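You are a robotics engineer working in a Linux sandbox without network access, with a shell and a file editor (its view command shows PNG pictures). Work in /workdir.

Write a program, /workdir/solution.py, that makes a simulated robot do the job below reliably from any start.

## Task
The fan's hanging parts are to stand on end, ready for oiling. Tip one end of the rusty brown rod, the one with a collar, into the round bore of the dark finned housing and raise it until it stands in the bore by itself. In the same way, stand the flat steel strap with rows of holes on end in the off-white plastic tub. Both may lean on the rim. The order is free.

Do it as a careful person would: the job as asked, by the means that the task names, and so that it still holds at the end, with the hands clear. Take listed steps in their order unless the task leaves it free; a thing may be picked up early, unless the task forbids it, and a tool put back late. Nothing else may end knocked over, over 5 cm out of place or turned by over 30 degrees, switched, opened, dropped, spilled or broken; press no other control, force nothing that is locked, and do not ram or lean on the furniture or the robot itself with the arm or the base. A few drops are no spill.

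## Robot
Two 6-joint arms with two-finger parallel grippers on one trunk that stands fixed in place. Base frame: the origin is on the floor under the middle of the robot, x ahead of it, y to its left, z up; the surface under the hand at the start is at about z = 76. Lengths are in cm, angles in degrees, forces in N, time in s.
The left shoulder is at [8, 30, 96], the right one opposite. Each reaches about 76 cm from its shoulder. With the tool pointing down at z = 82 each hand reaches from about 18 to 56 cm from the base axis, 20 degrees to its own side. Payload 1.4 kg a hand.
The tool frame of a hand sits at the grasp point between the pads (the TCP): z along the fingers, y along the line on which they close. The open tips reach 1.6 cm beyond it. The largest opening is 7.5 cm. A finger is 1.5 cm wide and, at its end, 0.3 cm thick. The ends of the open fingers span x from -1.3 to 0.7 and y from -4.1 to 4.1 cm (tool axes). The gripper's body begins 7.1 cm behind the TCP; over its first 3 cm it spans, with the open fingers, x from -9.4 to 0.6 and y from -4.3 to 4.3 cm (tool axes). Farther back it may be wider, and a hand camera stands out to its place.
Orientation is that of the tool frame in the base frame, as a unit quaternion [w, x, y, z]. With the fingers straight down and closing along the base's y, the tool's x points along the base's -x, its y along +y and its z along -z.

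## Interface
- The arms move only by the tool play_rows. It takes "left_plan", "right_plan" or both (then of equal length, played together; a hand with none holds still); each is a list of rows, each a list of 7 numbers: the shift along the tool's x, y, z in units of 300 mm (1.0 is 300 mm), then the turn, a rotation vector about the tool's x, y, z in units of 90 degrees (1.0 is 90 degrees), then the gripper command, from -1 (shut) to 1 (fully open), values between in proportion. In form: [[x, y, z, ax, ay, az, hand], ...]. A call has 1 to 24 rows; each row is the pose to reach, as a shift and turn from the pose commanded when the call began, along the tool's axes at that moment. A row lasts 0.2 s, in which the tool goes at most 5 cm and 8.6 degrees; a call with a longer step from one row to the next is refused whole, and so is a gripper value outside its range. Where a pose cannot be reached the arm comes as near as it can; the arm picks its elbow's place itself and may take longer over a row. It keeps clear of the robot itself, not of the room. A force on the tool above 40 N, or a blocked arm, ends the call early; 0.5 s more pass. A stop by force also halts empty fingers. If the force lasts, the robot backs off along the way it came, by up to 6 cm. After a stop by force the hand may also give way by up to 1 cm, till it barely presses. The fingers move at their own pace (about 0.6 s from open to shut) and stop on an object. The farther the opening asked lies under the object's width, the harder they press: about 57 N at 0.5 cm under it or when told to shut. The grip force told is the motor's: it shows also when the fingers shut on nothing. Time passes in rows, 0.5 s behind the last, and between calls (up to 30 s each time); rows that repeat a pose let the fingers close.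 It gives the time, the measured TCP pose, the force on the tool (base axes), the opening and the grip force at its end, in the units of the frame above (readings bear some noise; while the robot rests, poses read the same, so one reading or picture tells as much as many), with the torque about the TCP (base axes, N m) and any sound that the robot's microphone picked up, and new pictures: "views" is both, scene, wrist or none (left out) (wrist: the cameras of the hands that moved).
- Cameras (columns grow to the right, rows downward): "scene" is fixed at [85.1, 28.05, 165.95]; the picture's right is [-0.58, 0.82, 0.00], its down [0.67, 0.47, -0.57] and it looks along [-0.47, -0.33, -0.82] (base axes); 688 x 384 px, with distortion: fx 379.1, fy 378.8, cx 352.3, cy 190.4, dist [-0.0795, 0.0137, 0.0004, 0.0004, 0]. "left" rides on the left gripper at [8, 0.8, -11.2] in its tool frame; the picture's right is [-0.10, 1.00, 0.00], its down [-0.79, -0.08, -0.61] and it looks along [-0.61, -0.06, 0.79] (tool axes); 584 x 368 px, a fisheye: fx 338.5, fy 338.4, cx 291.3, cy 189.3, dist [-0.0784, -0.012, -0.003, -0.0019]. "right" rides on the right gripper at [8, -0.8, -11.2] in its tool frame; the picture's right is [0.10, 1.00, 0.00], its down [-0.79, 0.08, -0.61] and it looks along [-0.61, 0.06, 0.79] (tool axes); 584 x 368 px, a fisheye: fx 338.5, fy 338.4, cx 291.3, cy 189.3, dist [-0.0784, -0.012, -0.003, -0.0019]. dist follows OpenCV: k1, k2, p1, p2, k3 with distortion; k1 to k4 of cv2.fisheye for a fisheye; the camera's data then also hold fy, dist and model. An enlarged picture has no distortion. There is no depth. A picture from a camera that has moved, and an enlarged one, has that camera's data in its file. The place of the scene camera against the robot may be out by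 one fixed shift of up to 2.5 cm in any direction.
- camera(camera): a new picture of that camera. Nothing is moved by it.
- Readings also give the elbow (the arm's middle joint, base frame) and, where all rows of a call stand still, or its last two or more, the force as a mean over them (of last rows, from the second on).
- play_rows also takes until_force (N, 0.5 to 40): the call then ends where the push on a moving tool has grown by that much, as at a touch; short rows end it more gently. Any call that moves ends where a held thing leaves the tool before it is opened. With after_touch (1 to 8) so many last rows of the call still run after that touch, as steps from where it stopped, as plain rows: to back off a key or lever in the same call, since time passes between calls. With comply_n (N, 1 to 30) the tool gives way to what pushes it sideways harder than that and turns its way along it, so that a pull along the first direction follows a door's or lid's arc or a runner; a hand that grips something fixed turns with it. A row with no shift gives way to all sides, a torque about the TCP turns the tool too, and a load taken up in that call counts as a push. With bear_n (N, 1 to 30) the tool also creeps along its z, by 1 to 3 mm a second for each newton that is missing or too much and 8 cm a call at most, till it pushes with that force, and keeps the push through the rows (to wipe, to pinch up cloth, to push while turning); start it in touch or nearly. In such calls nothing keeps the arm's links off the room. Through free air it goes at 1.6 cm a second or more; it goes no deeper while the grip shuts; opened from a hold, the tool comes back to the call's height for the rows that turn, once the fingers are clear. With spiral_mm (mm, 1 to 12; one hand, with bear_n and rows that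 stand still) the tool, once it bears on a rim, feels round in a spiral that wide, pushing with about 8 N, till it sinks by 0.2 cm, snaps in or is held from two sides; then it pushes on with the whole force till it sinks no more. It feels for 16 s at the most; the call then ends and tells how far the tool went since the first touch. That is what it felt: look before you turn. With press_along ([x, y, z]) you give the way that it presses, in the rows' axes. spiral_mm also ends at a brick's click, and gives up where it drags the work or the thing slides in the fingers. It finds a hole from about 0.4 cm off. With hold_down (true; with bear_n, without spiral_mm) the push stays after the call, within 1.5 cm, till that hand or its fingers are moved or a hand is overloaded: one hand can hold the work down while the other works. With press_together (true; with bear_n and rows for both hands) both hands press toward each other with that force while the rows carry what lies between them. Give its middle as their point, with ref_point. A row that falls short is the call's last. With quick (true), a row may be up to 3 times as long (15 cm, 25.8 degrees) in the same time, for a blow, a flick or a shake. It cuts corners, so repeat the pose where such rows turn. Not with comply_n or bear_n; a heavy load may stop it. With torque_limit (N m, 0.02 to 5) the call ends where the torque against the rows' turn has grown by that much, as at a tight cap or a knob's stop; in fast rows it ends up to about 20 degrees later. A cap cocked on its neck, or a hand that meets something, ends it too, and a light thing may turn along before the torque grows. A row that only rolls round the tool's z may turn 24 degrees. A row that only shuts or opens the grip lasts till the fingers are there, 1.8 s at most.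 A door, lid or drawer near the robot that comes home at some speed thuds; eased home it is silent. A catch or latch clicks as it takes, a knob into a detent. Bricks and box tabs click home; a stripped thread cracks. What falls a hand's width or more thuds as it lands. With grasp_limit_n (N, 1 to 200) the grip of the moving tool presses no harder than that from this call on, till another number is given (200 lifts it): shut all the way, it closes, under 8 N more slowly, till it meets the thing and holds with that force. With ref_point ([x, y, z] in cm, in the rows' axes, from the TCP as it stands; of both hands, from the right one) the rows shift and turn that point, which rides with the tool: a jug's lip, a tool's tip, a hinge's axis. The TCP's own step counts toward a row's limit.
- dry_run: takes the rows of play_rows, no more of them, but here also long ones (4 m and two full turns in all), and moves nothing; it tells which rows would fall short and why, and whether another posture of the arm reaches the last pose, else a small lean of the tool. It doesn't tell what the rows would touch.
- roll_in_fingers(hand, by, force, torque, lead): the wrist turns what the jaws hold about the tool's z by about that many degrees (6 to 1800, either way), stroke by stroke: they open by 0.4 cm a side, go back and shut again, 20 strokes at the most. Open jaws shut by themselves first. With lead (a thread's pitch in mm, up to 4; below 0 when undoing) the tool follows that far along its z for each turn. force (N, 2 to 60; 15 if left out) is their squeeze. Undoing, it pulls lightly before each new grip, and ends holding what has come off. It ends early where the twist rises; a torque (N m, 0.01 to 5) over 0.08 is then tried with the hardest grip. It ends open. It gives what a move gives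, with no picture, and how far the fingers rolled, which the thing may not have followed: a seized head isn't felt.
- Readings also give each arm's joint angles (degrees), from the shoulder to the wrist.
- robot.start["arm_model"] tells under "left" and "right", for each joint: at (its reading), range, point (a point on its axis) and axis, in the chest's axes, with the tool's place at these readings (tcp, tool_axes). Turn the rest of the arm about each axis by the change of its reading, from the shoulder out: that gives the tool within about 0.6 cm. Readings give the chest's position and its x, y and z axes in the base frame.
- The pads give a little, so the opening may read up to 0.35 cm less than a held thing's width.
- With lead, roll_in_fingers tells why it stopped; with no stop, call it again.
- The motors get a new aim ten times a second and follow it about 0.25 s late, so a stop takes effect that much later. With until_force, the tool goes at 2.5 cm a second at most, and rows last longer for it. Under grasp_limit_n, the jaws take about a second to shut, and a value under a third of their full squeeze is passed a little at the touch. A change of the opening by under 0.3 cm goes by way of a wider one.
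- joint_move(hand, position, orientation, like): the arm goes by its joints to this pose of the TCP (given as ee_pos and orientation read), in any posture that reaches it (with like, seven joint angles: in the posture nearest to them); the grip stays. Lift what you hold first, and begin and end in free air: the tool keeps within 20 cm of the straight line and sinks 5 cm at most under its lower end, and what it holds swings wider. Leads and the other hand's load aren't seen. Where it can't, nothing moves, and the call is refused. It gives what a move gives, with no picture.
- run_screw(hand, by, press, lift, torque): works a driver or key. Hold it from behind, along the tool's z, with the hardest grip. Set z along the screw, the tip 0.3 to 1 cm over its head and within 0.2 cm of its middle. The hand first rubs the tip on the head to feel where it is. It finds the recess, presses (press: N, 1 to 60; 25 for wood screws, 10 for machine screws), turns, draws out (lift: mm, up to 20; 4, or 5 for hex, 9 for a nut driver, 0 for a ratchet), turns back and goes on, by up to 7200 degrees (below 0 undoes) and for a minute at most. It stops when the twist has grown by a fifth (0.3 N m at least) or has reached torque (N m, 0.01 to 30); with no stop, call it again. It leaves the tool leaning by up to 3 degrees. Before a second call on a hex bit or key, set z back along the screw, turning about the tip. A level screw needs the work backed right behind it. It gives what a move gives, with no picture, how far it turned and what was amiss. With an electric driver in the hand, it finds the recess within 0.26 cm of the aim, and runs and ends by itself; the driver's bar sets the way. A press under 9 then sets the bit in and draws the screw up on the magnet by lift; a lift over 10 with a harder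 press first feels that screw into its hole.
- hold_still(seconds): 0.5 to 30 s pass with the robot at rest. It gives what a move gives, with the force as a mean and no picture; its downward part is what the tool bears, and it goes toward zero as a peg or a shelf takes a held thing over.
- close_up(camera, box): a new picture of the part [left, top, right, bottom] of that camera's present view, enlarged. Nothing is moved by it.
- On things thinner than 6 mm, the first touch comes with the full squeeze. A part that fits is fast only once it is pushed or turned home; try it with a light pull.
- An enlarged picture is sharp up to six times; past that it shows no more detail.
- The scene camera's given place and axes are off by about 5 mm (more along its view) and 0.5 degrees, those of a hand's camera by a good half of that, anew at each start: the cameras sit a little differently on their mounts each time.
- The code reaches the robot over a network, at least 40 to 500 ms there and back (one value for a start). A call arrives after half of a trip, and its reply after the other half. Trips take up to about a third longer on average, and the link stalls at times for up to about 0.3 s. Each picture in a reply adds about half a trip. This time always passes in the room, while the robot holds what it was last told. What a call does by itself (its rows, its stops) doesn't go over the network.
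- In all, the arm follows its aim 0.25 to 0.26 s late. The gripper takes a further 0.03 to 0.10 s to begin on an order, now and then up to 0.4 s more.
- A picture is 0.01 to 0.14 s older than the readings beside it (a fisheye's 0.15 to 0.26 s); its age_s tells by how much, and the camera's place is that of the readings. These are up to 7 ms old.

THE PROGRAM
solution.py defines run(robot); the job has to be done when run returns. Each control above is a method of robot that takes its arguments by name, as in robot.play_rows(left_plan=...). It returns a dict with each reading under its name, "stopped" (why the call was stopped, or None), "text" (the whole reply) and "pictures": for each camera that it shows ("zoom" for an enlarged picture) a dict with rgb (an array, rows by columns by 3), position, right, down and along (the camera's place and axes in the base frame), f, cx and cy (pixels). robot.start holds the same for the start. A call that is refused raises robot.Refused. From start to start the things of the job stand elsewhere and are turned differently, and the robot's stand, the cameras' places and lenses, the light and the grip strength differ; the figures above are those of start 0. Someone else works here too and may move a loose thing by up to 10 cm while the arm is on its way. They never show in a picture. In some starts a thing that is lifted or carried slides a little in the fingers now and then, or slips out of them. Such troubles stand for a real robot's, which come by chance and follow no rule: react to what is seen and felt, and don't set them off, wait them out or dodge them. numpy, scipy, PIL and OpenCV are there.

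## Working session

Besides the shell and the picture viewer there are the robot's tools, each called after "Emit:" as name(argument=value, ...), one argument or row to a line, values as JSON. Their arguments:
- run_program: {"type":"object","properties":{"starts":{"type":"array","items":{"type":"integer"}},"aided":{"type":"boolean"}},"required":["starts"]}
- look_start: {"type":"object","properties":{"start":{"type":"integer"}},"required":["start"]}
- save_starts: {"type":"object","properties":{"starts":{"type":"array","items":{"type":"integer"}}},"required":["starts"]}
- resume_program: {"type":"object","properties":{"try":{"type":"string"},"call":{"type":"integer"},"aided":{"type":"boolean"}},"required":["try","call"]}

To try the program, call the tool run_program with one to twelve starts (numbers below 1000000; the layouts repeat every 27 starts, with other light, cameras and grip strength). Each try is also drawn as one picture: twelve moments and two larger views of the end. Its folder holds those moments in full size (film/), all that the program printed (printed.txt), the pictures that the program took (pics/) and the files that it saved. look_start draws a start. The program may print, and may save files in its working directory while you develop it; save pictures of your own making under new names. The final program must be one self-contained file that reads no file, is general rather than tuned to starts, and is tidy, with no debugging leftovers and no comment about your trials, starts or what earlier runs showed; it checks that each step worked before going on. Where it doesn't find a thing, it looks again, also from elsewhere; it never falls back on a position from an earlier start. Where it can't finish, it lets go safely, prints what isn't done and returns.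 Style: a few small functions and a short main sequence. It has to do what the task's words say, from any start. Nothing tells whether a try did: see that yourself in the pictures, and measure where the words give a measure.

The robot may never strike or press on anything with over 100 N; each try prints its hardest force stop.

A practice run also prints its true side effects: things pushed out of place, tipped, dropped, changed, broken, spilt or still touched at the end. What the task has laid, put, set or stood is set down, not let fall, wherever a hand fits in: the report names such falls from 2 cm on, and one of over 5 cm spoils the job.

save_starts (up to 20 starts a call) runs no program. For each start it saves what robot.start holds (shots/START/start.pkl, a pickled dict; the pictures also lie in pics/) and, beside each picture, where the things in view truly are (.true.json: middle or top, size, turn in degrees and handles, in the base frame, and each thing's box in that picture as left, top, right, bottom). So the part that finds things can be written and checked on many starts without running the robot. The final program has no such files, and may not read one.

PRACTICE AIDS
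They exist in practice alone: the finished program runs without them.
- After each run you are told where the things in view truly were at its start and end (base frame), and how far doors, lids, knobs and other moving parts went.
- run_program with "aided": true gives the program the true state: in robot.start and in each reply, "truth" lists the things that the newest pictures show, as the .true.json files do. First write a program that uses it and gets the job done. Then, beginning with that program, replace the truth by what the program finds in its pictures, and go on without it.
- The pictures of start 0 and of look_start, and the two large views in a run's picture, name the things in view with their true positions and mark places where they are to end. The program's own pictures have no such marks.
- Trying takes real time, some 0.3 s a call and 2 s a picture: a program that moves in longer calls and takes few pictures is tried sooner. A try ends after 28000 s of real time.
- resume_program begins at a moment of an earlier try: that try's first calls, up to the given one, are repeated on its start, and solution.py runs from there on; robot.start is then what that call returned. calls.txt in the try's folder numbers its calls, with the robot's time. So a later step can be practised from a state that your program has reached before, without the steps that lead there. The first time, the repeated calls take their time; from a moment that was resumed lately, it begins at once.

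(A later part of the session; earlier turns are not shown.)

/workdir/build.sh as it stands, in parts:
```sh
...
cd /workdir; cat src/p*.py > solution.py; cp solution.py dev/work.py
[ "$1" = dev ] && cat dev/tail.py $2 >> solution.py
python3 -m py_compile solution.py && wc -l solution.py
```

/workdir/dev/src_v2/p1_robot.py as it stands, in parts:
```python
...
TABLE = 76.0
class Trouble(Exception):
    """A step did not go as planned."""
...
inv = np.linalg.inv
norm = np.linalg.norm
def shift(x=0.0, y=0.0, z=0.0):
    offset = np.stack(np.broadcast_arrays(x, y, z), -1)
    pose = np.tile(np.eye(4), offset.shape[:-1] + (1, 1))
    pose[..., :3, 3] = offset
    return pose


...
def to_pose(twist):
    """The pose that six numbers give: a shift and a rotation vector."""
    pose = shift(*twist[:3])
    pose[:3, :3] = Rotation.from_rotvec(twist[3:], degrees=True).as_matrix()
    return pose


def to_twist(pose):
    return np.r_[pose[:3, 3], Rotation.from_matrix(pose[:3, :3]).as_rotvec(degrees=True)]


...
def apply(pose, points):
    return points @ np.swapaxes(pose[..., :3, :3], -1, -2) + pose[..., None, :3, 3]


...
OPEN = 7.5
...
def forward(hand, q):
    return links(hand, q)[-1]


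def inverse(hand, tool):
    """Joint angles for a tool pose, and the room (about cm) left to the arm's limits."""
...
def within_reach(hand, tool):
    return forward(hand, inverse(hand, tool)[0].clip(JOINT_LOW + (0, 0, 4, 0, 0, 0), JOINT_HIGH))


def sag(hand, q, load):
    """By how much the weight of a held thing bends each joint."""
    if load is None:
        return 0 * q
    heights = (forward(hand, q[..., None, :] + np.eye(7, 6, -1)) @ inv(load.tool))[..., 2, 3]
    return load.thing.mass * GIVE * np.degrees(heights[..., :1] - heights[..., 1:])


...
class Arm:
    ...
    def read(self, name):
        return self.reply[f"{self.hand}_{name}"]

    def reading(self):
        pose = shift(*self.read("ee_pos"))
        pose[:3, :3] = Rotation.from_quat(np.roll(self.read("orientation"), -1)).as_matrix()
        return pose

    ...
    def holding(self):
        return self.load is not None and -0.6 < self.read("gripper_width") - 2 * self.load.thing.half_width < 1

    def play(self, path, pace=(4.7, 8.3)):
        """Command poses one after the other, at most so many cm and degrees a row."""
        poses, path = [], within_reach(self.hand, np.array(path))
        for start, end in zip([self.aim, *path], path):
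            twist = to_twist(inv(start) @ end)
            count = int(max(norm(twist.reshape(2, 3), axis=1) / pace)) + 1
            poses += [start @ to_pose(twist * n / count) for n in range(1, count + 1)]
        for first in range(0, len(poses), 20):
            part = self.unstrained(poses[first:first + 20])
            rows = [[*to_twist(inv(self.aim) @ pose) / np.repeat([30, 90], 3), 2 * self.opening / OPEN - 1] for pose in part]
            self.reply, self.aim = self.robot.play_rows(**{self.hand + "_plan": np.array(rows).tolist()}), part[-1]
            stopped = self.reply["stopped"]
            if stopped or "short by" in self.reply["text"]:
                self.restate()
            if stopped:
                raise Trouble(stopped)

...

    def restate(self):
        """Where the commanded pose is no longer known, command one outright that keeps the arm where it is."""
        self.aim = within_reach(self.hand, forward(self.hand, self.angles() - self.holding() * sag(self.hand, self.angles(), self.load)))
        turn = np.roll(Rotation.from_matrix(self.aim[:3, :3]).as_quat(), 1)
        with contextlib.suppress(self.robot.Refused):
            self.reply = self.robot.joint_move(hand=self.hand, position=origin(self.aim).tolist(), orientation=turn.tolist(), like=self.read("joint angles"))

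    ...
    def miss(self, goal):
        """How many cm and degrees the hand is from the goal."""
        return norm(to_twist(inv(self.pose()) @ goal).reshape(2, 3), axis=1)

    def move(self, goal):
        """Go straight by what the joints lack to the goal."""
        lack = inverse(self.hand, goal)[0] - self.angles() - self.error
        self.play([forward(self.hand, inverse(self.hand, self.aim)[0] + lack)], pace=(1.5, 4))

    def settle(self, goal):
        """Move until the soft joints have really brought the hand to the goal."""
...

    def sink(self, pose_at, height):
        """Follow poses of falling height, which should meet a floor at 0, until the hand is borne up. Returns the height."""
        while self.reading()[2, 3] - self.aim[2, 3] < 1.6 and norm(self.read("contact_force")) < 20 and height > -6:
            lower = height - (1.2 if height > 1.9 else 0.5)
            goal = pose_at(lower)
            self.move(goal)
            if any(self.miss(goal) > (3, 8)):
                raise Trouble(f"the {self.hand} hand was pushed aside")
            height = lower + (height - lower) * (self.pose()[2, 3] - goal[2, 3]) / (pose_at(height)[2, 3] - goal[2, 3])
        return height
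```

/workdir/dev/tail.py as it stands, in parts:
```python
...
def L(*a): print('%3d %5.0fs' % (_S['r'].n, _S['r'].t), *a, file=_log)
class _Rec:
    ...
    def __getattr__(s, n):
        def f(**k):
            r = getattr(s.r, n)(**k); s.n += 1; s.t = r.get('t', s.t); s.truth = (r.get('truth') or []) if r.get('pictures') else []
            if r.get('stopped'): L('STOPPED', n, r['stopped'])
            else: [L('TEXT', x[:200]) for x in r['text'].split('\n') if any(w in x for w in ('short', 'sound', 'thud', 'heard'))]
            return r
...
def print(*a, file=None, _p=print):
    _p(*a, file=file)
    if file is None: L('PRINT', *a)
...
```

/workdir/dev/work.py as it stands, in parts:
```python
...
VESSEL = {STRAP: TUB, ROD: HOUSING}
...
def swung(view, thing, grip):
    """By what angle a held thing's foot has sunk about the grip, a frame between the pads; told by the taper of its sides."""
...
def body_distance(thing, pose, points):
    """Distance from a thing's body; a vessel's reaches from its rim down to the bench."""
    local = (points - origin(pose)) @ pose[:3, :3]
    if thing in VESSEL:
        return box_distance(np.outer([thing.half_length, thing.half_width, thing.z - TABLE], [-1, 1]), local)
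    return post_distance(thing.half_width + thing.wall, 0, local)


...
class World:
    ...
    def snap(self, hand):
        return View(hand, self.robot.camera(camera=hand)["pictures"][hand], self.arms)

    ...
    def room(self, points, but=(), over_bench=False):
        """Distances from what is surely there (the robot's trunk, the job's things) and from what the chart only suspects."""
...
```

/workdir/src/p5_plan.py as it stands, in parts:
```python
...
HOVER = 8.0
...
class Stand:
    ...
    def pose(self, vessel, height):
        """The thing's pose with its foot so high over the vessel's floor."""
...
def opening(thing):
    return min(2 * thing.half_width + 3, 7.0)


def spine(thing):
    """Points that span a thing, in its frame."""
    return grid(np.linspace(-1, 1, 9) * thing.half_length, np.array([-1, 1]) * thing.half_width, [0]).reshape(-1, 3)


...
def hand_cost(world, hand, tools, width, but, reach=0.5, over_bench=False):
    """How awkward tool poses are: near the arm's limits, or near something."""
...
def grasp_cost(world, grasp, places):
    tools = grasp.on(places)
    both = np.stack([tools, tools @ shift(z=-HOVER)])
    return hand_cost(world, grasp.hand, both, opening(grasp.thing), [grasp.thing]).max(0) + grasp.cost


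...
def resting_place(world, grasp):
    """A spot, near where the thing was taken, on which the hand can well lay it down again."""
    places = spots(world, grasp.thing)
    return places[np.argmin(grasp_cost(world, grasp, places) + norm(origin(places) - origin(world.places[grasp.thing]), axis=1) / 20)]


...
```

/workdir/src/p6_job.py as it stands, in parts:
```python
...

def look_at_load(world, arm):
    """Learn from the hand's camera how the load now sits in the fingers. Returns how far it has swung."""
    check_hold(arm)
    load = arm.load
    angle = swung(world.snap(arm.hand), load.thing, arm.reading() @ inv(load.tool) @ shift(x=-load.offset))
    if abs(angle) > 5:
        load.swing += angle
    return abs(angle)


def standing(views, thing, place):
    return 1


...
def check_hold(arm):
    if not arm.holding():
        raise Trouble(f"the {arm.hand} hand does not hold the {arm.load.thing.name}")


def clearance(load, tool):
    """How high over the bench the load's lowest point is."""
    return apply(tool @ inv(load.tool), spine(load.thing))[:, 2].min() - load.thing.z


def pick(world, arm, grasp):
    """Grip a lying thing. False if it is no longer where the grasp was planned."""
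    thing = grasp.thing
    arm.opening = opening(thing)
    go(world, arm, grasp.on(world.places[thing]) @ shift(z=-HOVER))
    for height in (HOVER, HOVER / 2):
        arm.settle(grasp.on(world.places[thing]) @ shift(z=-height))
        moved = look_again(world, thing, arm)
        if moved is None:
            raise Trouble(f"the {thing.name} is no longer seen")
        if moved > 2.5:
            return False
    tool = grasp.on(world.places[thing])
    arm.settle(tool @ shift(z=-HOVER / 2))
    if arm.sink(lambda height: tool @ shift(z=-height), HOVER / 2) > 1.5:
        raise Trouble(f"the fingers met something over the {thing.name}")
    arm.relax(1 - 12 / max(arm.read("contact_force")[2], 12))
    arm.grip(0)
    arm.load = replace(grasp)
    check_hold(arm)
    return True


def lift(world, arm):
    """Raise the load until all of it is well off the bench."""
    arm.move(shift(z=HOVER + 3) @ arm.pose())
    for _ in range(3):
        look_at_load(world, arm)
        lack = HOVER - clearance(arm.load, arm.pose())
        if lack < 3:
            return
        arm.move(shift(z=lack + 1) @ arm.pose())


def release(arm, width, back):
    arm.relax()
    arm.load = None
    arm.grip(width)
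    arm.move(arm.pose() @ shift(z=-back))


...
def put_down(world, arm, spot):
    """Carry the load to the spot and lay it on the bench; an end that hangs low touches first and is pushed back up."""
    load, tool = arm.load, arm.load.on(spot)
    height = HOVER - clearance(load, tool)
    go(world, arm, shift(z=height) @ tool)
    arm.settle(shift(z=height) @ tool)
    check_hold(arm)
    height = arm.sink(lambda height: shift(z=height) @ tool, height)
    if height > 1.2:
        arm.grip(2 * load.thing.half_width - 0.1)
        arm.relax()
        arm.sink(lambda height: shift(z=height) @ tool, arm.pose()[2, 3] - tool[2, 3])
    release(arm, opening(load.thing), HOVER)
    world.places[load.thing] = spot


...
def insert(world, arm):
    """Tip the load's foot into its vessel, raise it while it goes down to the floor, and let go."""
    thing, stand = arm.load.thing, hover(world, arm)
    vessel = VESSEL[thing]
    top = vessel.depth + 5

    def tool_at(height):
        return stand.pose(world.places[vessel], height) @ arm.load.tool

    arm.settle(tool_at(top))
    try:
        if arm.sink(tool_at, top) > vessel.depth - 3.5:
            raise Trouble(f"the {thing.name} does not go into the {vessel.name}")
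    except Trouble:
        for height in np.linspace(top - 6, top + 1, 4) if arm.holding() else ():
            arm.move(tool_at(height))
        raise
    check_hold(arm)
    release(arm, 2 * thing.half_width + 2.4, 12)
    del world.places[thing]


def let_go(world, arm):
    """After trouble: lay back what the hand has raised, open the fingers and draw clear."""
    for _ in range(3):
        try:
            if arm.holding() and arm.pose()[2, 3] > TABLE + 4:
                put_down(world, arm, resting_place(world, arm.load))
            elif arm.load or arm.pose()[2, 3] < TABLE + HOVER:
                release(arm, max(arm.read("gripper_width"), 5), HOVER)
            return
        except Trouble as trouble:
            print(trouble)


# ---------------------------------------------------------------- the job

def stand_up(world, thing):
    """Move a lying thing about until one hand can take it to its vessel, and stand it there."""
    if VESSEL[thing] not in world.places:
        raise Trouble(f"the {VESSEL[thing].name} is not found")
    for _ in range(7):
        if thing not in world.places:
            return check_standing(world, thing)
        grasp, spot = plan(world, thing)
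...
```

```bash
cd /workdir
python3 - <<'EOF'
def sub(f, a, b):
    s = open(f).read(); assert s.count(a) == 1, (f, a, s.count(a)); open(f, 'w').write(s.replace(a, b))
def between(f, a, b, new):
    s = open(f).read(); i = s.index(a); j = s.index(b, i) if b else len(s); open(f, 'w').write(s[:i] + new + s[j:])
p1, p5, p6 = 'src/p1_robot.py', 'src/p5_plan.py', 'src/p6_job.py'
between(p1, '    def play(self', '    def restate(self)', '''    def play(self, path, pace=(4.7, 8.3), retries=3):
        """Command poses one after the other, at most so many cm and degrees a row. Returns whether all were allowed."""
        poses, path, allowed = [], within_reach(self.hand, np.array(path)), True
        for start, end in zip([self.aim, *path], path):
            twist = to_twist(inv(start) @ end)
            count = int(max(norm(twist.reshape(2, 3), axis=1) / pace)) + 1
            poses += [start @ to_pose(twist * n / count) for n in range(1, count + 1)]
        while poses:
            part, poses = poses[:20], poses[20:]
            nod = self.nod(part[-1])
            rows = [[*to_twist(inv(self.aim) @ pose) / np.repeat([30, 90], 3), 2 * self.opening / OPEN - 1] for pose in part + nod]
            self.reply, self.aim = self.robot.play_rows(**{self.hand + "_plan": np.array(rows).tolist()}), part[-1]
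            stopped = self.reply["stopped"]
            if stopped or "short by" in self.reply["text"]:
                allowed = False
                self.restate()
            if stopped and "blocked" in stopped and nod and retries:
                return self.play(part[-1:] + poses, pace, retries - 1)
            if stopped:
                raise Trouble(stopped)
        return allowed

    def nod(self, pose):
        """An arm that rests far under its aim counts as blocked. These poses let it arrive from above, borne by its friction."""
        q = inverse(self.hand, pose)[0]
        bend = sag(self.hand, q, self.load)
        if pose[2, 3] - forward(self.hand, q + bend)[2, 3] < 4.5:
            return []
        return list(within_reach(self.hand, forward(self.hand, q - np.outer([0.35, 0.6, 0.3, 0], bend))))

''')
sub(p1, '''        self.play([forward(self.hand, inverse(self.hand, self.aim)[0] + lack)], pace=(1.5, 4))''',
 '''        return self.play([forward(self.hand, inverse(self.hand, self.aim)[0] + lack)], pace=(1.5, 4))''')
between(p1, '    def sink(self', None, '''    def sink(self, pose_at, height):
        """Follow poses of falling height, which should meet a floor at 0, until the hand is borne up. Returns the height."""
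        for _ in range(40):
            borne = self.reading()[2, 3] - self.aim[2, 3]
            if borne > 1.6 or norm(self.read("contact_force")) > 20 or height < -6:
                break
            lower = height - np.clip(max(height, -borne) / 3, 0.5, 3)
            goal = pose_at(lower)
            allowed = self.move(goal)
            height = lower + (height - lower) * (self.pose()[2, 3] - goal[2, 3]) / (pose_at(height)[2, 3] - goal[2, 3])
            if any(self.miss(pose_at(height)) > (3, 8)):
                raise Trouble(f"the {self.hand} hand was pushed aside")
            if not allowed:
                break
        return height
''')
sub(p5, '''    both = np.stack([tools, tools @ shift(z=-HOVER)])
    return hand_cost(world, grasp.hand, both, opening(grasp.thing), [grasp.thing]).max(0) + grasp.cost''',
'''    path = np.stack([tools @ shift(z=along) for along in (-HOVER, 1)])
    return hand_cost(world, grasp.hand, path, opening(grasp.thing), [grasp.thing]).max(0) + grasp.cost''')
between(p6, 'def look_at_load', 'def standing', '''def look_at_load(world, arm):
    """Learn from the hand's camera how the load now sits in the fingers. Returns how far it has swung since the last look."""
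    check_hold(arm)
    load, known = arm.load, arm.load.swing
    swing = known + swung(world.snap(arm.hand), load.thing, arm.reading() @ inv(load.tool) @ shift(x=-load.offset))
    load.swing = swing if swing > 5 else 0
    return abs(load.swing - known)


''')
between(p6, 'def clearance', 'def pick', '''def outline(load, tool):
    return apply(tool @ inv(load.tool), spine(load.thing))


''')
between(p6, 'def lift', 'def release', '''def lift(world, arm):
    """Raise the load until all of it is clear of the bench and the vessels."""
    for _ in range(3):
        if world.room(outline(arm.load, arm.pose()), [arm.load.thing], True)[0].min() > 5:
            return
        arm.move(shift(z=HOVER + 1) @ arm.pose())
        look_at_load(world, arm)


''')
sub(p6, '''    height = HOVER - clearance(load, tool)
''', '''    height = HOVER + load.thing.z - outline(load, tool)[:, 2].min()
''')
between(p6, '    arm.settle(tool_at(top))', '# ---------------------------------------------------------------- the job', '''    arm.settle(tool_at(top))
    check_hold(arm)
    if arm.sink(tool_at, top) > vessel.depth - 3.5:
        raise Trouble(f"the {thing.name} does not go into the {vessel.name}")
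    check_hold(arm)
    release(arm, 2 * thing.half_width + 2.4, 12)
    del world.places[thing]


def set_down(world, arm):
    """Be rid of a raised load: in its vessel if it is well inside, or else on the bench."""
    vessel, tool = VESSEL[arm.load.thing], arm.pose()
    if body_distance(vessel, world.places[vessel], outline(arm.load, tool)).min() < -3.5:
        arm.sink(lambda height: shift(z=height - 10) @ tool, 10)
        del world.places[arm.load.thing]
        release(arm, 2 * arm.load.thing.half_width + 2.4, 12)
    else:
        lift(world, arm)
        put_down(world, arm, resting_place(world, arm.load))


def let_go(world, arm):
    """After trouble: set down what the hand has raised, open the fingers and draw clear."""
    for _ in range(3):
        try:
            if arm.holding() and arm.pose()[2, 3] > TABLE + 4:
                set_down(world, arm)
            elif arm.load or arm.pose()[2, 3] < TABLE + HOVER:
                release(arm, max(arm.read("gripper_width"), 5), HOVER)
            return
        except (Trouble, world.robot.Refused) as trouble:
            print(trouble)


''')
sub(p6, '''        del world.places[arm.load.thing]
        release(arm, 2 * arm.load.thing.half_width + 2.4, 12)
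''', '''        leave_standing(world, arm)
''')
sub(p6, '''    check_hold(arm)
    release(arm, 2 * thing.half_width + 2.4, 12)
    del world.places[thing]
''', '''    leave_standing(world, arm)


def leave_standing(world, arm):
    check_hold(arm)
    del world.places[arm.load.thing]
    release(arm, 2 * arm.load.thing.half_width + 2.4, 12)
''')
t = 'dev/tail.py'
sub(t, '''            r = getattr(s.r, n)(**k); s.n += 1;''', '''            try: r = getattr(s.r, n)(**k)
            except s.Refused as e: L('STOPPED refused', n, e); raise
            s.n += 1;''')
EOF
./build.sh dev; cd dev; python3 v11.py 0 1 2 3 5 7 8 22 24 25 2>&1 | cut -c1-170
```

```text
1295 solution.py
0 strap 0.7 l turn0 off4.7 side-0 pitch22 STAND d75 face0 lean0 tilt24/10 take 0.8 sag2.1 spare6.8 room2.4/3.2 1s
0 rod 0.0 r turn180 off3 side-18 pitch0 SLIDE [19. -6.] 78 -> [26. -4.] 83 8s
0 rod 0.3 l turn0 off3 side-0 pitch0 STAND d76 face0 lean45 tilt22/9 take 0.0 sag6.4 spare4.7 room3.1/4.1 4s
1 strap 3.6 r turn180 off4.7 side-0 pitch0 STAND d30 face50 lean180 tilt24/22 take 2.0 sag0.8 spare6.0 room1.8/3.3 1s
1 rod 0.0 r turn180 off-1.5 side-0 pitch12 SLIDE [ 21. -13.] 11 -> [ 46. -19.] -44 5s
1 rod 0.1 r turn0 off3 side-0 pitch12 STAND d57 face10 lean270 tilt9/9 take 0.2 sag5.9 spare10.6 room3.2/4.1 3s
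2 strap 0.7 l turn0 off4.7 side-0 pitch22 STAND d78 face10 lean0 tilt24/10 take 0.6 sag2.1 spare3.9 room2.4/6.3 1s
2 rod 0.0 r turn180 off1 side-0 pitch12 SLIDE [23. -8.] 49 -> [31. -6.] 56 7s
2 rod 0.4 l turn0 off3 side-0 pitch0 STAND d77 face10 lean315 tilt22/9 take 0.0 sag6.4 spare4.0 room3.1/4.3 3s
3 strap 0.0 l turn180 off0 side-0 pitch12 SLIDE [17. 49.] 26 -> [19. 51.] 17 3s
3 strap 0.4 l turn180 off4.7 side-0 pitch12 STAND d49 face0 lean180 tilt10/10 take 0.0 sag1.6 spare12.6 room2.4/3.5 2s
3 rod 0.5 l turn0 off3 side-0 pitch0 STAND d54 face-20 lean270 tilt9/9 take 0.0 sag5.3 spare6.0 room3.1/4.0 4s
5 strap 0.4 l turn180 off4.7 side-0 pitch0 STAND d65 face0 lean180 tilt10/10 take 0.0 sag1.8 spare7.9 room2.4/11.2 1s
5 rod 0.0 l turn180 off1 side-0 pitch12 SLIDE [23.  9.] -38 -> [28. 18.] -87 6s
5 rod 1.2 l turn0 off1 side-0 pitch12 STAND d73 face0 lean0 tilt9/9 take 0.0 sag6.2 spare3.2 room1.8/3.2 3s
7 strap 0.0 r turn180 off0 side-0 pitch-10 RELAY [ 41. -45.] -26 -> [ 39. -38.] -56 2s
7 strap 1.1 r turn180 off4.7 side-0 pitch12 STAND d33 face-50 lean180 tilt10/10 take 0.0 sag0.9 spare6.4 room2.4/2.9 1s
7 rod 0.9 r turn0 off5 side-0 pitch12 STAND d57 face0 lean180 tilt9/9 take 0.0 sag5.2 spare3.1 room2.7/1.4 3s
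8 strap 0.0 l turn0 off0 side-0 pitch0 RELAY [43. 16.] 72 -> [39. 11.] 112 4s
8 strap 0.9 r turn0 off4.7 side-0 pitch22 STAND d76 face20 lean0 tilt24/10 take 0.1 sag1.9 spare4.3 room2.4/9.0 1s
8 rod 0.0 r turn180 off1 side-0 pitch-10 RELAY [ 54. -20.] 80 -> [33. 10.] 94 5s
8 rod 0.4 l turn0 off5 side-0 pitch12 STAND d70 face-10 lean0 tilt9/9 take 0.0 sag6.2 spare3.7 room5.7/1.8 3s
22 strap 0.3 l turn180 off4.7 side-0 pitch22 STAND d47 face0 lean180 tilt10/10 take 18.9 sag1.4 spare14.1 room2.5/4.8 3s
22 rod 1.8 l turn0 off3 side-0 pitch12 STAND d53 face10 lean180 tilt9/9 take 0.1 sag5.2 spare7.9 room2.4/1.0 5s
Traceback (most recent call last):
  File "/workdir/dev/v11.py", line 14, in <module>
    w=build(s)
  File "/workdir/dev/v11.py", line 7, in build
    else: w.__dict__=pickle.load(open(f'/tmp/w{s}.pkl','rb'));w.places={G[t.name]:p for t,p in w.places.items()}
                     ~~~~~~~~~~~^^^^^^^^^^^^^^^^^^^^^^^^^^^^^
  File "<string>", line 32, in __hash__
AttributeError: 'Thing' object has no attribute 'least_fit'
```

```bash
cd /workdir && wc -l src/*.py && cat build.sh && cat lg.sh && ls dev runs | head -100
```

```text
  279 src/p1_robot.py
  152 src/p2_view.py
  122 src/p3_find.py
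  129 src/p4_world.py
  222 src/p5_plan.py
  282 src/p6_job.py
 1186 total
#!/bin/bash
# build.sh [dev [experiment.py]] : concatenates src parts into solution.py (dev adds the logging tail)
cd /workdir; cat src/p*.py > solution.py; cp solution.py dev/work.py
[ "$1" = dev ] && cat dev/tail.py $2 >> solution.py
python3 -m py_compile solution.py && wc -l solution.py
#!/bin/bash
# lg.sh RUN [pattern] [width] [start]: logs of a run (at most 3 TEXT lines and 70 lines a start)
for d in $(ls -d /workdir/runs/$1_start${4:-*} | sort -t t -k3 -n); do echo "== $(basename $d)"; grep -E "${2:-.}" $d/log.txt | grep -v '^  File\|^    [a-z~^_]\|Traceback' | awk '/TEXT/{n++; if(n>3) next} {print}' | sed -E 's/^ *([0-9]+) +[0-9]+s +/\1 /; s/  +/ /g; s/\[ /[/g; s/; the commanded pose is now the measured one//; s/out of reach, approached as far as the arm can: //' | cut -c1-${3:-260} | head -70; done
dev:
__pycache__
e1.py
err0.pkl
err17.pkl
err25.pkl
exp.py
h1.py
h2.py
h3.py
h4.py
kin.py
lib.py
m1.py
m2.py
m3.py
m4.py
m5.py
m6.py
off.py
pr.py
probe2.py
s1.py
s2.py
src_v1
src_v2
t1.py
tab2.py
tail.py
v1.py
v10.py
v11.py
v12.py
v2.py
v3.py
v4.py
v5.py
v6.py
v7.py
v8.py
v9.py
work.py

runs:
003_start0
004_start2
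005_start0
005_start17
005_start25
006_start0
007_start25
008_start25
009_start1
009_start16
009_start18
009_start20
009_start22
009_start24
009_start26
009_start3
009_start7
009_start8
010_start28
010_start29
010_start30
010_start45
010_start47
011_start22
011_start25
012_start22
012_start25
013_start25
014_start0
014_start1
014_start2
014_start3
014_start4
014_start5
014_start7
014_start8
015_start4
016_start4
017_start4
018_start4
019_start0
020_start4
021_start4
022_start0
022_start1
022_start4
022_start5
023_start0
023_start5
024_start5
025_start0
026_start0
027_start2
027_start3
027_start4
028_start4
```

```bash
cd /workdir && cat src/p1*.py src/p2*.py
```

```text
"""Stand the rod in the finned housing and the slotted strap in the plastic tub.

Lengths are in cm and angles in degrees; a pose is a 4x4 matrix in the robot's base frame.
"""
import contextlib
import itertools
from dataclasses import dataclass, replace

import cv2
import numpy as np
from scipy import ndimage
from scipy.optimize import least_squares
from scipy.spatial import KDTree
from scipy.spatial.distance import cdist
from scipy.spatial.transform import Rotation

TABLE = 76.0


class Trouble(Exception):
    """A step did not go as planned."""


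# ---------------------------------------------------------------- geometry

inv = np.linalg.inv
norm = np.linalg.norm


def shift(x=0.0, y=0.0, z=0.0):
    offset = np.stack(np.broadcast_arrays(x, y, z), -1)
    pose = np.tile(np.eye(4), offset.shape[:-1] + (1, 1))
    pose[..., :3, 3] = offset
    return pose


def spin(axis, degrees):
    angle = np.radians(degrees)
    i, j = {"x": (1, 2), "y": (2, 0), "z": (0, 1)}[axis]
    pose = np.tile(np.eye(4), np.shape(angle) + (1, 1))
    pose[..., i, i] = pose[..., j, j] = np.cos(angle)
    pose[..., j, i], pose[..., i, j] = np.sin(angle), -np.sin(angle)
    return pose


def to_pose(twist):
    """The pose that six numbers give: a shift and a rotation vector."""
    pose = shift(*twist[:3])
    pose[:3, :3] = Rotation.from_rotvec(twist[3:], degrees=True).as_matrix()
    return pose


def to_twist(pose):
    return np.r_[pose[:3, 3], Rotation.from_matrix(pose[:3, :3]).as_rotvec(degrees=True)]


def origin(pose):
    return pose[..., :3, 3]


def apply(pose, points):
    return points @ np.swapaxes(pose[..., :3, :3], -1, -2) + pose[..., None, :3, 3]


def grid(*axes):
    return np.stack(np.meshgrid(*axes, indexing="ij"), -1)


def box(xs, ys, zs, count=2):
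    return grid(*(np.linspace(*span, count) for span in (xs, ys, zs))).reshape(-1, 3)


def circle(radius, count):
    angle = np.arange(count) * 2 * np.pi / count
    return radius * np.c_[np.cos(angle), np.sin(angle), 0 * angle]


# ---------------------------------------------------------------- the robot's build

SIDE = {"left": 1, "right": -1}
UPPER_ARM, FOREARM, WRIST_LINK, KINK = 26.4, 25.2, 7.4, 13.77
WRIST = np.array([-4.37, 0.0, -16.64])
JOINT_LOW = np.array([-140, -88, 13.8, -88, -88, -118])
JOINT_HIGH = np.array([140, 118, 175, 88, 88, 118])
GIVE = np.array([0, 0.06, 0.07, 0.51, 0.57, 0.57])      # how far 1 kg on a lever of 1 cm bends each joint
PLINTH = np.array([[-10, 16], [-44.5, 44.5], [80, 86]])
COLUMN = np.array([[-2.5, 2.5], [-2.5, 2.5], [86, 150]])
FINGERTIP = np.array([-0.3, 0.0, 1.6])
OPEN = 7.5


def arm_base(hand):
    return np.array([6.0, 30.0 * SIDE[hand], 96.0])


def links(hand, q):
    """Poses of shoulder, elbow, forearm's end, wrist and tool at the joint angles q."""
    q = np.moveaxis(np.asarray(q, float), -1, 0)
    shoulder = shift(*arm_base(hand)) @ spin("z", q[0]) @ shift(x=2) @ spin("y", q[1])
    elbow = shoulder @ shift(z=UPPER_ARM) @ spin("y", q[2] - KINK)
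    forearm = elbow @ shift(z=FOREARM) @ spin("y", q[3] + KINK)
    wrist = forearm @ shift(z=WRIST_LINK)
    tool = wrist @ spin("x", -q[4]) @ spin("z", -q[5]) @ shift(*-WRIST)
    return shoulder, elbow, forearm, wrist, tool


def forward(hand, q):
    return links(hand, q)[-1]


def inverse(hand, tool):
    """Joint angles for a tool pose, and the room (about cm) left to the arm's limits."""
    x, y, z = np.moveaxis(origin(tool @ shift(*WRIST)) - arm_base(hand), -1, 0)
    yaw = np.degrees(np.arctan2(y, x))
    turned = spin("z", -yaw) @ tool
    side = np.degrees(np.arcsin(np.clip(turned[..., 1, 2], -1, 1)))
    pitch = (np.degrees(np.arctan2(turned[..., 0, 2], turned[..., 2, 2])) + 45) % 360 - 45
    roll = np.degrees(np.arctan2(-turned[..., 1, 0], turned[..., 1, 1]))
    out = np.hypot(x, y) - 2 - WRIST_LINK * np.sin(np.radians(pitch))
    up = z - WRIST_LINK * np.cos(np.radians(pitch))
    span = np.hypot(out, up)
    bend = np.arccos(np.clip((span**2 - UPPER_ARM**2 - FOREARM**2) / (2 * UPPER_ARM * FOREARM), -1, 1))
    shoulder = np.degrees(np.arctan2(out, up) - np.arctan2(FOREARM * np.sin(bend), UPPER_ARM + FOREARM * np.cos(bend)))
    elbow = np.degrees(bend) + KINK
    q = np.stack([yaw, shoulder, elbow, pitch - shoulder - elbow, side, roll], -1)
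    to_limits = np.minimum(q - JOINT_LOW, JOINT_HIGH - q).min(-1)
    return q, np.minimum(UPPER_ARM + FOREARM - span, to_limits / 4)


def within_reach(hand, tool):
    return forward(hand, inverse(hand, tool)[0].clip(JOINT_LOW + (0, 0, 4, 0, 0, 0), JOINT_HIGH))


def sag(hand, q, load):
    """By how much the weight of a held thing bends each joint."""
    if load is None:
        return 0 * q
    heights = (forward(hand, q[..., None, :] + np.eye(7, 6, -1)) @ inv(load.tool))[..., 2, 3]
    return load.thing.mass * GIVE * np.degrees(heights[..., :1] - heights[..., 1:])


def hand_parts(width):
    """The fingers, body, motor, camera and camera stalk as convex point sets in the tool frame."""
    parts = []
    for side in (1, -1):
        tip = box((-1.2, 0.6), (side * width / 2, side * (width / 2 + 0.4)), (1.6, 1.6))
        root = box((-9.4, 0.6), (side * width / 2, side * (width / 2 + 2.7)), (-7.1, -7.1))
        parts.append(np.concatenate([tip + (root - tip) * share for share in np.linspace(0, 1, 4)]))
    return parts + [box((-9.4, 0.6), (-4.4, 4.4), (-10.1, -7.1), 3), box((-7.9, -0.9), (-3.5, 3.5), (-20, -10), 3),
                    box((7.4, 11.2), (-2.5, 2.5), (-14.8, -11.2)), box((0, 7.4), (-1, 1), (-14.5, -12.5))]


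def arm_parts(hand, q, width):
    """The whole arm as convex point sets in the base frame."""
    *joints, tool = links(hand, q)
    joints = [arm_base(hand) - (0, 0, 6)] + [origin(joint) for joint in joints]
    ball = np.concatenate([apply(spin("y", turn), circle(5, 8)) for turn in (0, 45, 90, 135)])
    limbs = [(np.linspace(a, b, 4)[:, None] + ball).reshape(-1, 3) for a, b in zip(joints, joints[1:])]
    return limbs + [apply(tool, part) for part in hand_parts(width)]


# ---------------------------------------------------------------- moving an arm

class Arm:
    """One arm. Goals are true poses: the sag and the joint errors that the cameras reveal are allowed for."""

    def __init__(self, robot, hand):
        self.robot, self.hand, self.reply = robot, hand, robot.start
        self.aim = self.reading()
        self.opening = OPEN
        self.error = np.zeros(6)
        self.load = None

    def read(self, name):
        return self.reply[f"{self.hand}_{name}"]

    def reading(self):
        pose = shift(*self.read("ee_pos"))
        pose[:3, :3] = Rotation.from_quat(np.roll(self.read("orientation"), -1)).as_matrix()
        return pose

    def angles(self):
        return inverse(self.hand, self.reading())[0]

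    def pose(self):
        return forward(self.hand, self.angles() + self.error)

    def holding(self):
        return self.load is not None and -0.6 < self.read("gripper_width") - 2 * self.load.thing.half_width < 1

    def play(self, path, pace=(4.7, 8.3), retries=3):
        """Command poses one after the other, at most so many cm and degrees a row. Returns whether all were allowed."""
        poses, path, allowed = [], within_reach(self.hand, np.array(path)), True
        for start, end in zip([self.aim, *path], path):
            twist = to_twist(inv(start) @ end)
            count = int(max(norm(twist.reshape(2, 3), axis=1) / pace)) + 1
            poses += [start @ to_pose(twist * n / count) for n in range(1, count + 1)]
        while poses:
            part, poses = poses[:20], poses[20:]
            nod = self.nod(part[-1])
            rows = [[*to_twist(inv(self.aim) @ pose) / np.repeat([30, 90], 3), 2 * self.opening / OPEN - 1] for pose in part + nod]
            self.reply, self.aim = self.robot.play_rows(**{self.hand + "_plan": np.array(rows).tolist()}), part[-1]
            stopped = self.reply["stopped"]
            if stopped or "short by" in self.reply["text"]:
                allowed = False
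                self.restate()
            if stopped and "blocked" in stopped and nod and retries:
                return self.play(part[-1:] + poses, pace, retries - 1)
            if stopped:
                raise Trouble(stopped)
        return allowed

    def nod(self, pose):
        """An arm that rests far under its aim counts as blocked. These poses let it arrive from above, borne by its friction."""
        q = inverse(self.hand, pose)[0]
        bend = sag(self.hand, q, self.load)
        if pose[2, 3] - forward(self.hand, q + bend)[2, 3] < 4.5:
            return []
        return list(within_reach(self.hand, forward(self.hand, q - np.outer([0.35, 0.6, 0.3, 0], bend))))

    def restate(self):
        """Where the commanded pose is no longer known, command one outright that keeps the arm where it is."""
        self.aim = within_reach(self.hand, forward(self.hand, self.angles() - self.holding() * sag(self.hand, self.angles(), self.load)))
        turn = np.roll(Rotation.from_matrix(self.aim[:3, :3]).as_quat(), 1)
        with contextlib.suppress(self.robot.Refused):
            self.reply = self.robot.joint_move(hand=self.hand, position=origin(self.aim).tolist(), orientation=turn.tolist(), like=self.read("joint angles"))

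    def grip(self, opening):
        self.opening = min(opening, OPEN)
        self.play([self.aim] * 7)

    def relax(self, share=1.0):
        """Take back that share of the push on what the hand touches."""
        self.play([self.aim @ to_pose(share * to_twist(inv(self.aim) @ self.reading()))])

    def miss(self, goal):
        """How many cm and degrees the hand is from the goal."""
        return norm(to_twist(inv(self.pose()) @ goal).reshape(2, 3), axis=1)

    def move(self, goal):
        """Go straight by what the joints lack to the goal."""
        lack = inverse(self.hand, goal)[0] - self.angles() - self.error
        return self.play([forward(self.hand, inverse(self.hand, self.aim)[0] + lack)], pace=(1.5, 4))

    def settle(self, goal):
        """Move until the soft joints have really brought the hand to the goal."""
        for _ in range(6):
            if all(self.miss(goal) < (0.3, 1)):
                return
            self.move(goal)
        if any(self.miss(goal) > (2, 6)):
            raise Trouble(f"the {self.hand} hand does not get to its goal")

    def swing(self, stations):
        """Go by the joints through the stations, easing in and out."""
        knots = np.r_[[inverse(self.hand, self.aim)[0]], stations - self.error - sag(self.hand, stations, self.load)]
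        poses = forward(self.hand, np.concatenate([np.linspace(a, b, 400) for a, b in zip(knots, knots[1:])]))
        steps = inv(poses[:-1]) @ poses[1:]
        turns = np.degrees(Rotation.from_matrix(steps[:, :3, :3]).magnitude())
        rows = np.cumsum(np.maximum(norm(origin(steps), axis=1) / 4, turns / 7)) * (1.5 if self.load else 1)
        ends = np.linspace(0, 1, int(1.25 * rows[-1]) + 3)[1:]
        ends = (ends - 0.2 * np.sin(2 * np.pi * ends) / (2 * np.pi)) * rows[-1]
        self.play([*poses[1:][np.searchsorted(rows, ends[:-1])], poses[-1], poses[-1]])

    def sink(self, pose_at, height):
        """Follow poses of falling height, which should meet a floor at 0, until the hand is borne up. Returns the height."""
        for _ in range(40):
            borne = self.reading()[2, 3] - self.aim[2, 3]
            if borne > 1.6 or norm(self.read("contact_force")) > 20 or height < -6:
                break
            lower = height - np.clip(max(height, -borne) / 3, 0.5, 3)
            goal = pose_at(lower)
            allowed = self.move(goal)
            height = lower + (height - lower) * (self.pose()[2, 3] - goal[2, 3]) / (pose_at(height)[2, 3] - goal[2, 3])
            if any(self.miss(pose_at(height)) > (3, 8)):
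                raise Trouble(f"the {self.hand} hand was pushed aside")
            if not allowed:
                break
        return height


# ---------------------------------------------------------------- pictures

WORKSPACE = np.array([[-5.0, 100.0], [-90.0, 90.0]])


def plane(bounds, step, z):
    return grid(*(np.arange(low, high, step) for low, high in bounds), [z])[:, :, 0]


def square(half):
    return np.array([[-half, half]] * 2, float)


def blur(image, weight, sigma):
    """Gaussian mean of the image over the weighted pixels."""
    weight = weight.astype(np.float32)
    return cv2.GaussianBlur(image * weight, (0, 0), sigma) / (cv2.GaussianBlur(weight, (0, 0), sigma) + 1e-5)


class View:
    """A picture with its camera. Colours are relative to the bench top, and NaN where the robot is in the way."""

    def __init__(self, camera, picture, arms):
        self.camera, self.picture = camera, picture
        self.q = arms[camera].angles() if camera in arms else None
        self.given = shift(*picture["position"])
        self.given[:3, :3] = np.transpose([picture["right"], picture["down"], picture["along"]])
        self.pose = self.given
        self.colour = picture["rgb"].astype(np.float32)
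        self.colour[self.hidden(arms)] = np.nan
        seen = self.sample(plane(WORKSPACE, 1.0, TABLE)).reshape(-1, 3)
        seen = seen[np.isfinite(seen[:, 0])]
        seen = seen[np.argsort(seen.sum(1))] if len(seen) > 20 else np.full((20, 3), np.nan)
        self.colour /= np.median(seen[int(0.6 * len(seen)):int(0.95 * len(seen))], 0) + 1

    def project(self, points):
        """Pixels of points in the base frame; NaN for those far off the camera's axis."""
        x, y, z = np.tensordot(self.pose[:3, :3], points - origin(self.pose), (0, -1)).astype(np.float32)
        off_axis = np.hypot(x, y) + 1e-9
        angle = np.arctan2(off_axis, z)
        angle = np.where(angle < 1.3, angle, np.nan)
        lens = self.picture
        radius, terms = (angle, 4) if lens.get("model") == "fisheye" else (np.tan(angle), 2)
        bulge = np.polyval(np.float32([1, *lens.get("dist", ())[:terms]])[::-1], radius * radius)
        scale = lens["f"] * radius * bulge / off_axis
        return np.stack([x * scale + lens["cx"], y * scale + lens["cy"]], -1)

    def hidden(self, arms):
        """Mask of the pixels that show the robot or lie outside the lens's circle."""
        parts = [box(*PLINTH, 12), box(*COLUMN, 12)]
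        for arm in arms.values():
            parts += arm_parts(arm.hand, arm.angles(), arm.read("gripper_width"))
        mask = np.zeros(self.colour.shape[:2], np.uint8)
        for part in parts:
            pixels = self.project(part)
            pixels = pixels[np.isfinite(pixels[:, 0])].astype(np.int32)
            if len(pixels) > 2 and norm(part.mean(0) - origin(self.pose)) > 5:
                cv2.fillConvexPoly(mask, cv2.convexHull(pixels), 1)
        if self.q is not None:
            rows, columns = np.indices(mask.shape)
            mask[np.hypot(columns - self.picture["cx"], rows - self.picture["cy"]) > 305] = 1
        return cv2.dilate(mask, np.ones((11, 11))) > 0

    def sample(self, points, image=None):
        """Colours seen along the lines of sight through a 2-D array of points."""
        pixels = np.nan_to_num(self.project(points), nan=-9).astype(np.float32)
        image = self.colour if image is None else image
        return cv2.remap(image, pixels, None, cv2.INTER_LINEAR, borderValue=(np.nan,) * 4)

    def bare(self):
        """1 where the picture shows the smooth, light bench top, 0 where something else, NaN where the robot."""
        grey = np.log(np.nan_to_num(self.colour.mean(-1)) + 0.1)
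        smooth = np.abs(cv2.GaussianBlur(grey, (0, 0), 1) - cv2.GaussianBlur(grey, (0, 0), 3)) < 0.07
        light = likeness(cv2.GaussianBlur(self.colour, (3, 3), 0), BENCH) > 0.5
        return cv2.morphologyEx(np.float32(smooth & light), cv2.MORPH_OPEN, np.ones((7, 7))) + 0 * self.colour[..., 0]

    def find_marks(self):
        """Scratches and stains of the bench top: their directions from the camera, and descriptors."""
        coarse = plane(WORKSPACE, 2.0, TABLE)
        near = coarse[np.isfinite(self.sample(coarse)[..., 0]) & (norm(coarse - origin(self.pose), axis=-1) < self.picture["f"] / 5)]
        self.rays, self.marks = np.zeros((0, 3)), np.zeros((0, 128), np.float32)
        if len(near) < 20:
            return
        points = plane(np.c_[near.min(0), near.max(0)][:2], 0.12, TABLE)
        grey = np.nan_to_num(self.sample(points).mean(-1))
        light = cv2.erode(np.uint8(grey > 0.55), np.ones((5, 5)))
        grey = np.log(grey + 0.1)
        detail = np.clip(128 + 1500.0 * light * (blur(grey, light, 1.2) - blur(grey, light, 10)), 0, 255)
        keys, marks = cv2.SIFT_create(2500, contrastThreshold=0.015).detectAndCompute(np.uint8(detail), light)
        if keys:
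            places = points[0, 0] + 0.12 * np.array([(key.pt[1], key.pt[0], 0) for key in keys])
            self.rays = apply(inv(self.pose), places)
            self.marks = np.sqrt(marks / marks.sum(1, keepdims=True))


def on_table(poses, rays):
    """Where rays, given in their cameras' frames, meet the bench top."""
    way = np.einsum("...ij,...j->...i", poses[..., :3, :3], rays)
    return (origin(poses) + way * (TABLE - poses[..., 2, 3:]) / way[..., 2:])[..., :2]


def common_marks(a, b, gate):
    """Pairs of rays along which two views see the same marks of the bench top, at most the gate apart."""
    if min(len(a.rays), len(b.rays)) < 20 or norm(origin(a.pose) - origin(b.pose)) < 4 * gate:
        return []
    at_a, at_b = on_table(a.pose, a.rays), on_table(b.pose, b.rays)
    shared = np.flatnonzero(KDTree(at_b).query(at_a)[0] < 2)
    apart = cdist(at_a[shared], at_b)
    alike = np.where(apart < 7, a.marks[shared] @ b.marks.T, 0)
    rows, j = np.arange(len(shared)), alike.argmax(1)
    first, alike[rows, j] = alike[rows, j], 0
    sure = (1 - first < 0.64 * (1 - alike.max(1))) & (apart[rows, j] < gate)
    i, j = shared[sure], j[sure]
    if len(set(j)) < 15:
        return []
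    agree = cv2.findHomography(at_a[i], at_b[j], cv2.RANSAC, 0.3)[1].ravel() > 0
    i, j = i[agree], j[agree]
    if len(set(j)) < 15 or abs(at_a[i].std(0).sum() / at_b[j].std(0).sum() - 1) > 0.15:
        return []
    return list(zip(a.rays[i], b.rays[j]))[::1 + len(i) // 30]


def adjust(views, matches):
    """Correct the cameras' poses so that matched marks coincide. Returns each arm's joint errors."""
    handheld = {hand: [n for n, view in enumerate(views) if view.camera == hand] for hand in SIDE}
    q = {hand: np.array([views[n].q for n in handheld[hand]]) for hand in SIDE}
    mounts = {hand: inv(forward(hand, q[hand])) @ [views[n].given for n in handheld[hand]] for hand in SIDE}
    scene = [n for n, view in enumerate(views) if view.camera == "scene"]
    first, second, rays_a, rays_b = (np.array([match[k] for match in matches]) for k in range(4))
    spread = np.array([[1.2] * 3 + [0.4] * 3] + [[0.2] * 3 + [0.25] * 3] * 2 + [[1.3] * 6] * 2 + [[0.4] * 6] * sum(map(len, q.values())))

    def unpack(x):
        x = x.reshape(-1, 6) * spread
        poses = np.array([view.given for view in views])
        poses[scene] = poses[scene] @ to_pose(x[0])
        own = dict(zip(SIDE, np.split(x[5:], [len(q["left"])])))
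        for k, hand in enumerate(SIDE):
            poses[handheld[hand]] = forward(hand, q[hand] + x[3 + k] + own[hand]) @ mounts[hand] @ to_pose(x[1 + k])
        return poses, {hand: (x[3 + k], own[hand][-1]) for k, hand in enumerate(SIDE)}

    def misfit(x):
        poses = unpack(x)[0]
        gaps = (on_table(poses[first], rays_a) - on_table(poses[second], rays_b)).ravel() / 0.2
        return np.r_[x, gaps / (1 + gaps**2) ** 0.25]

    x = np.zeros(spread.size)
    poses, errors = unpack(least_squares(misfit, x, method="lm", max_nfev=7 * len(x)).x if matches else x)
    for view, pose in zip(views, poses):
        view.pose = pose
    return errors
```

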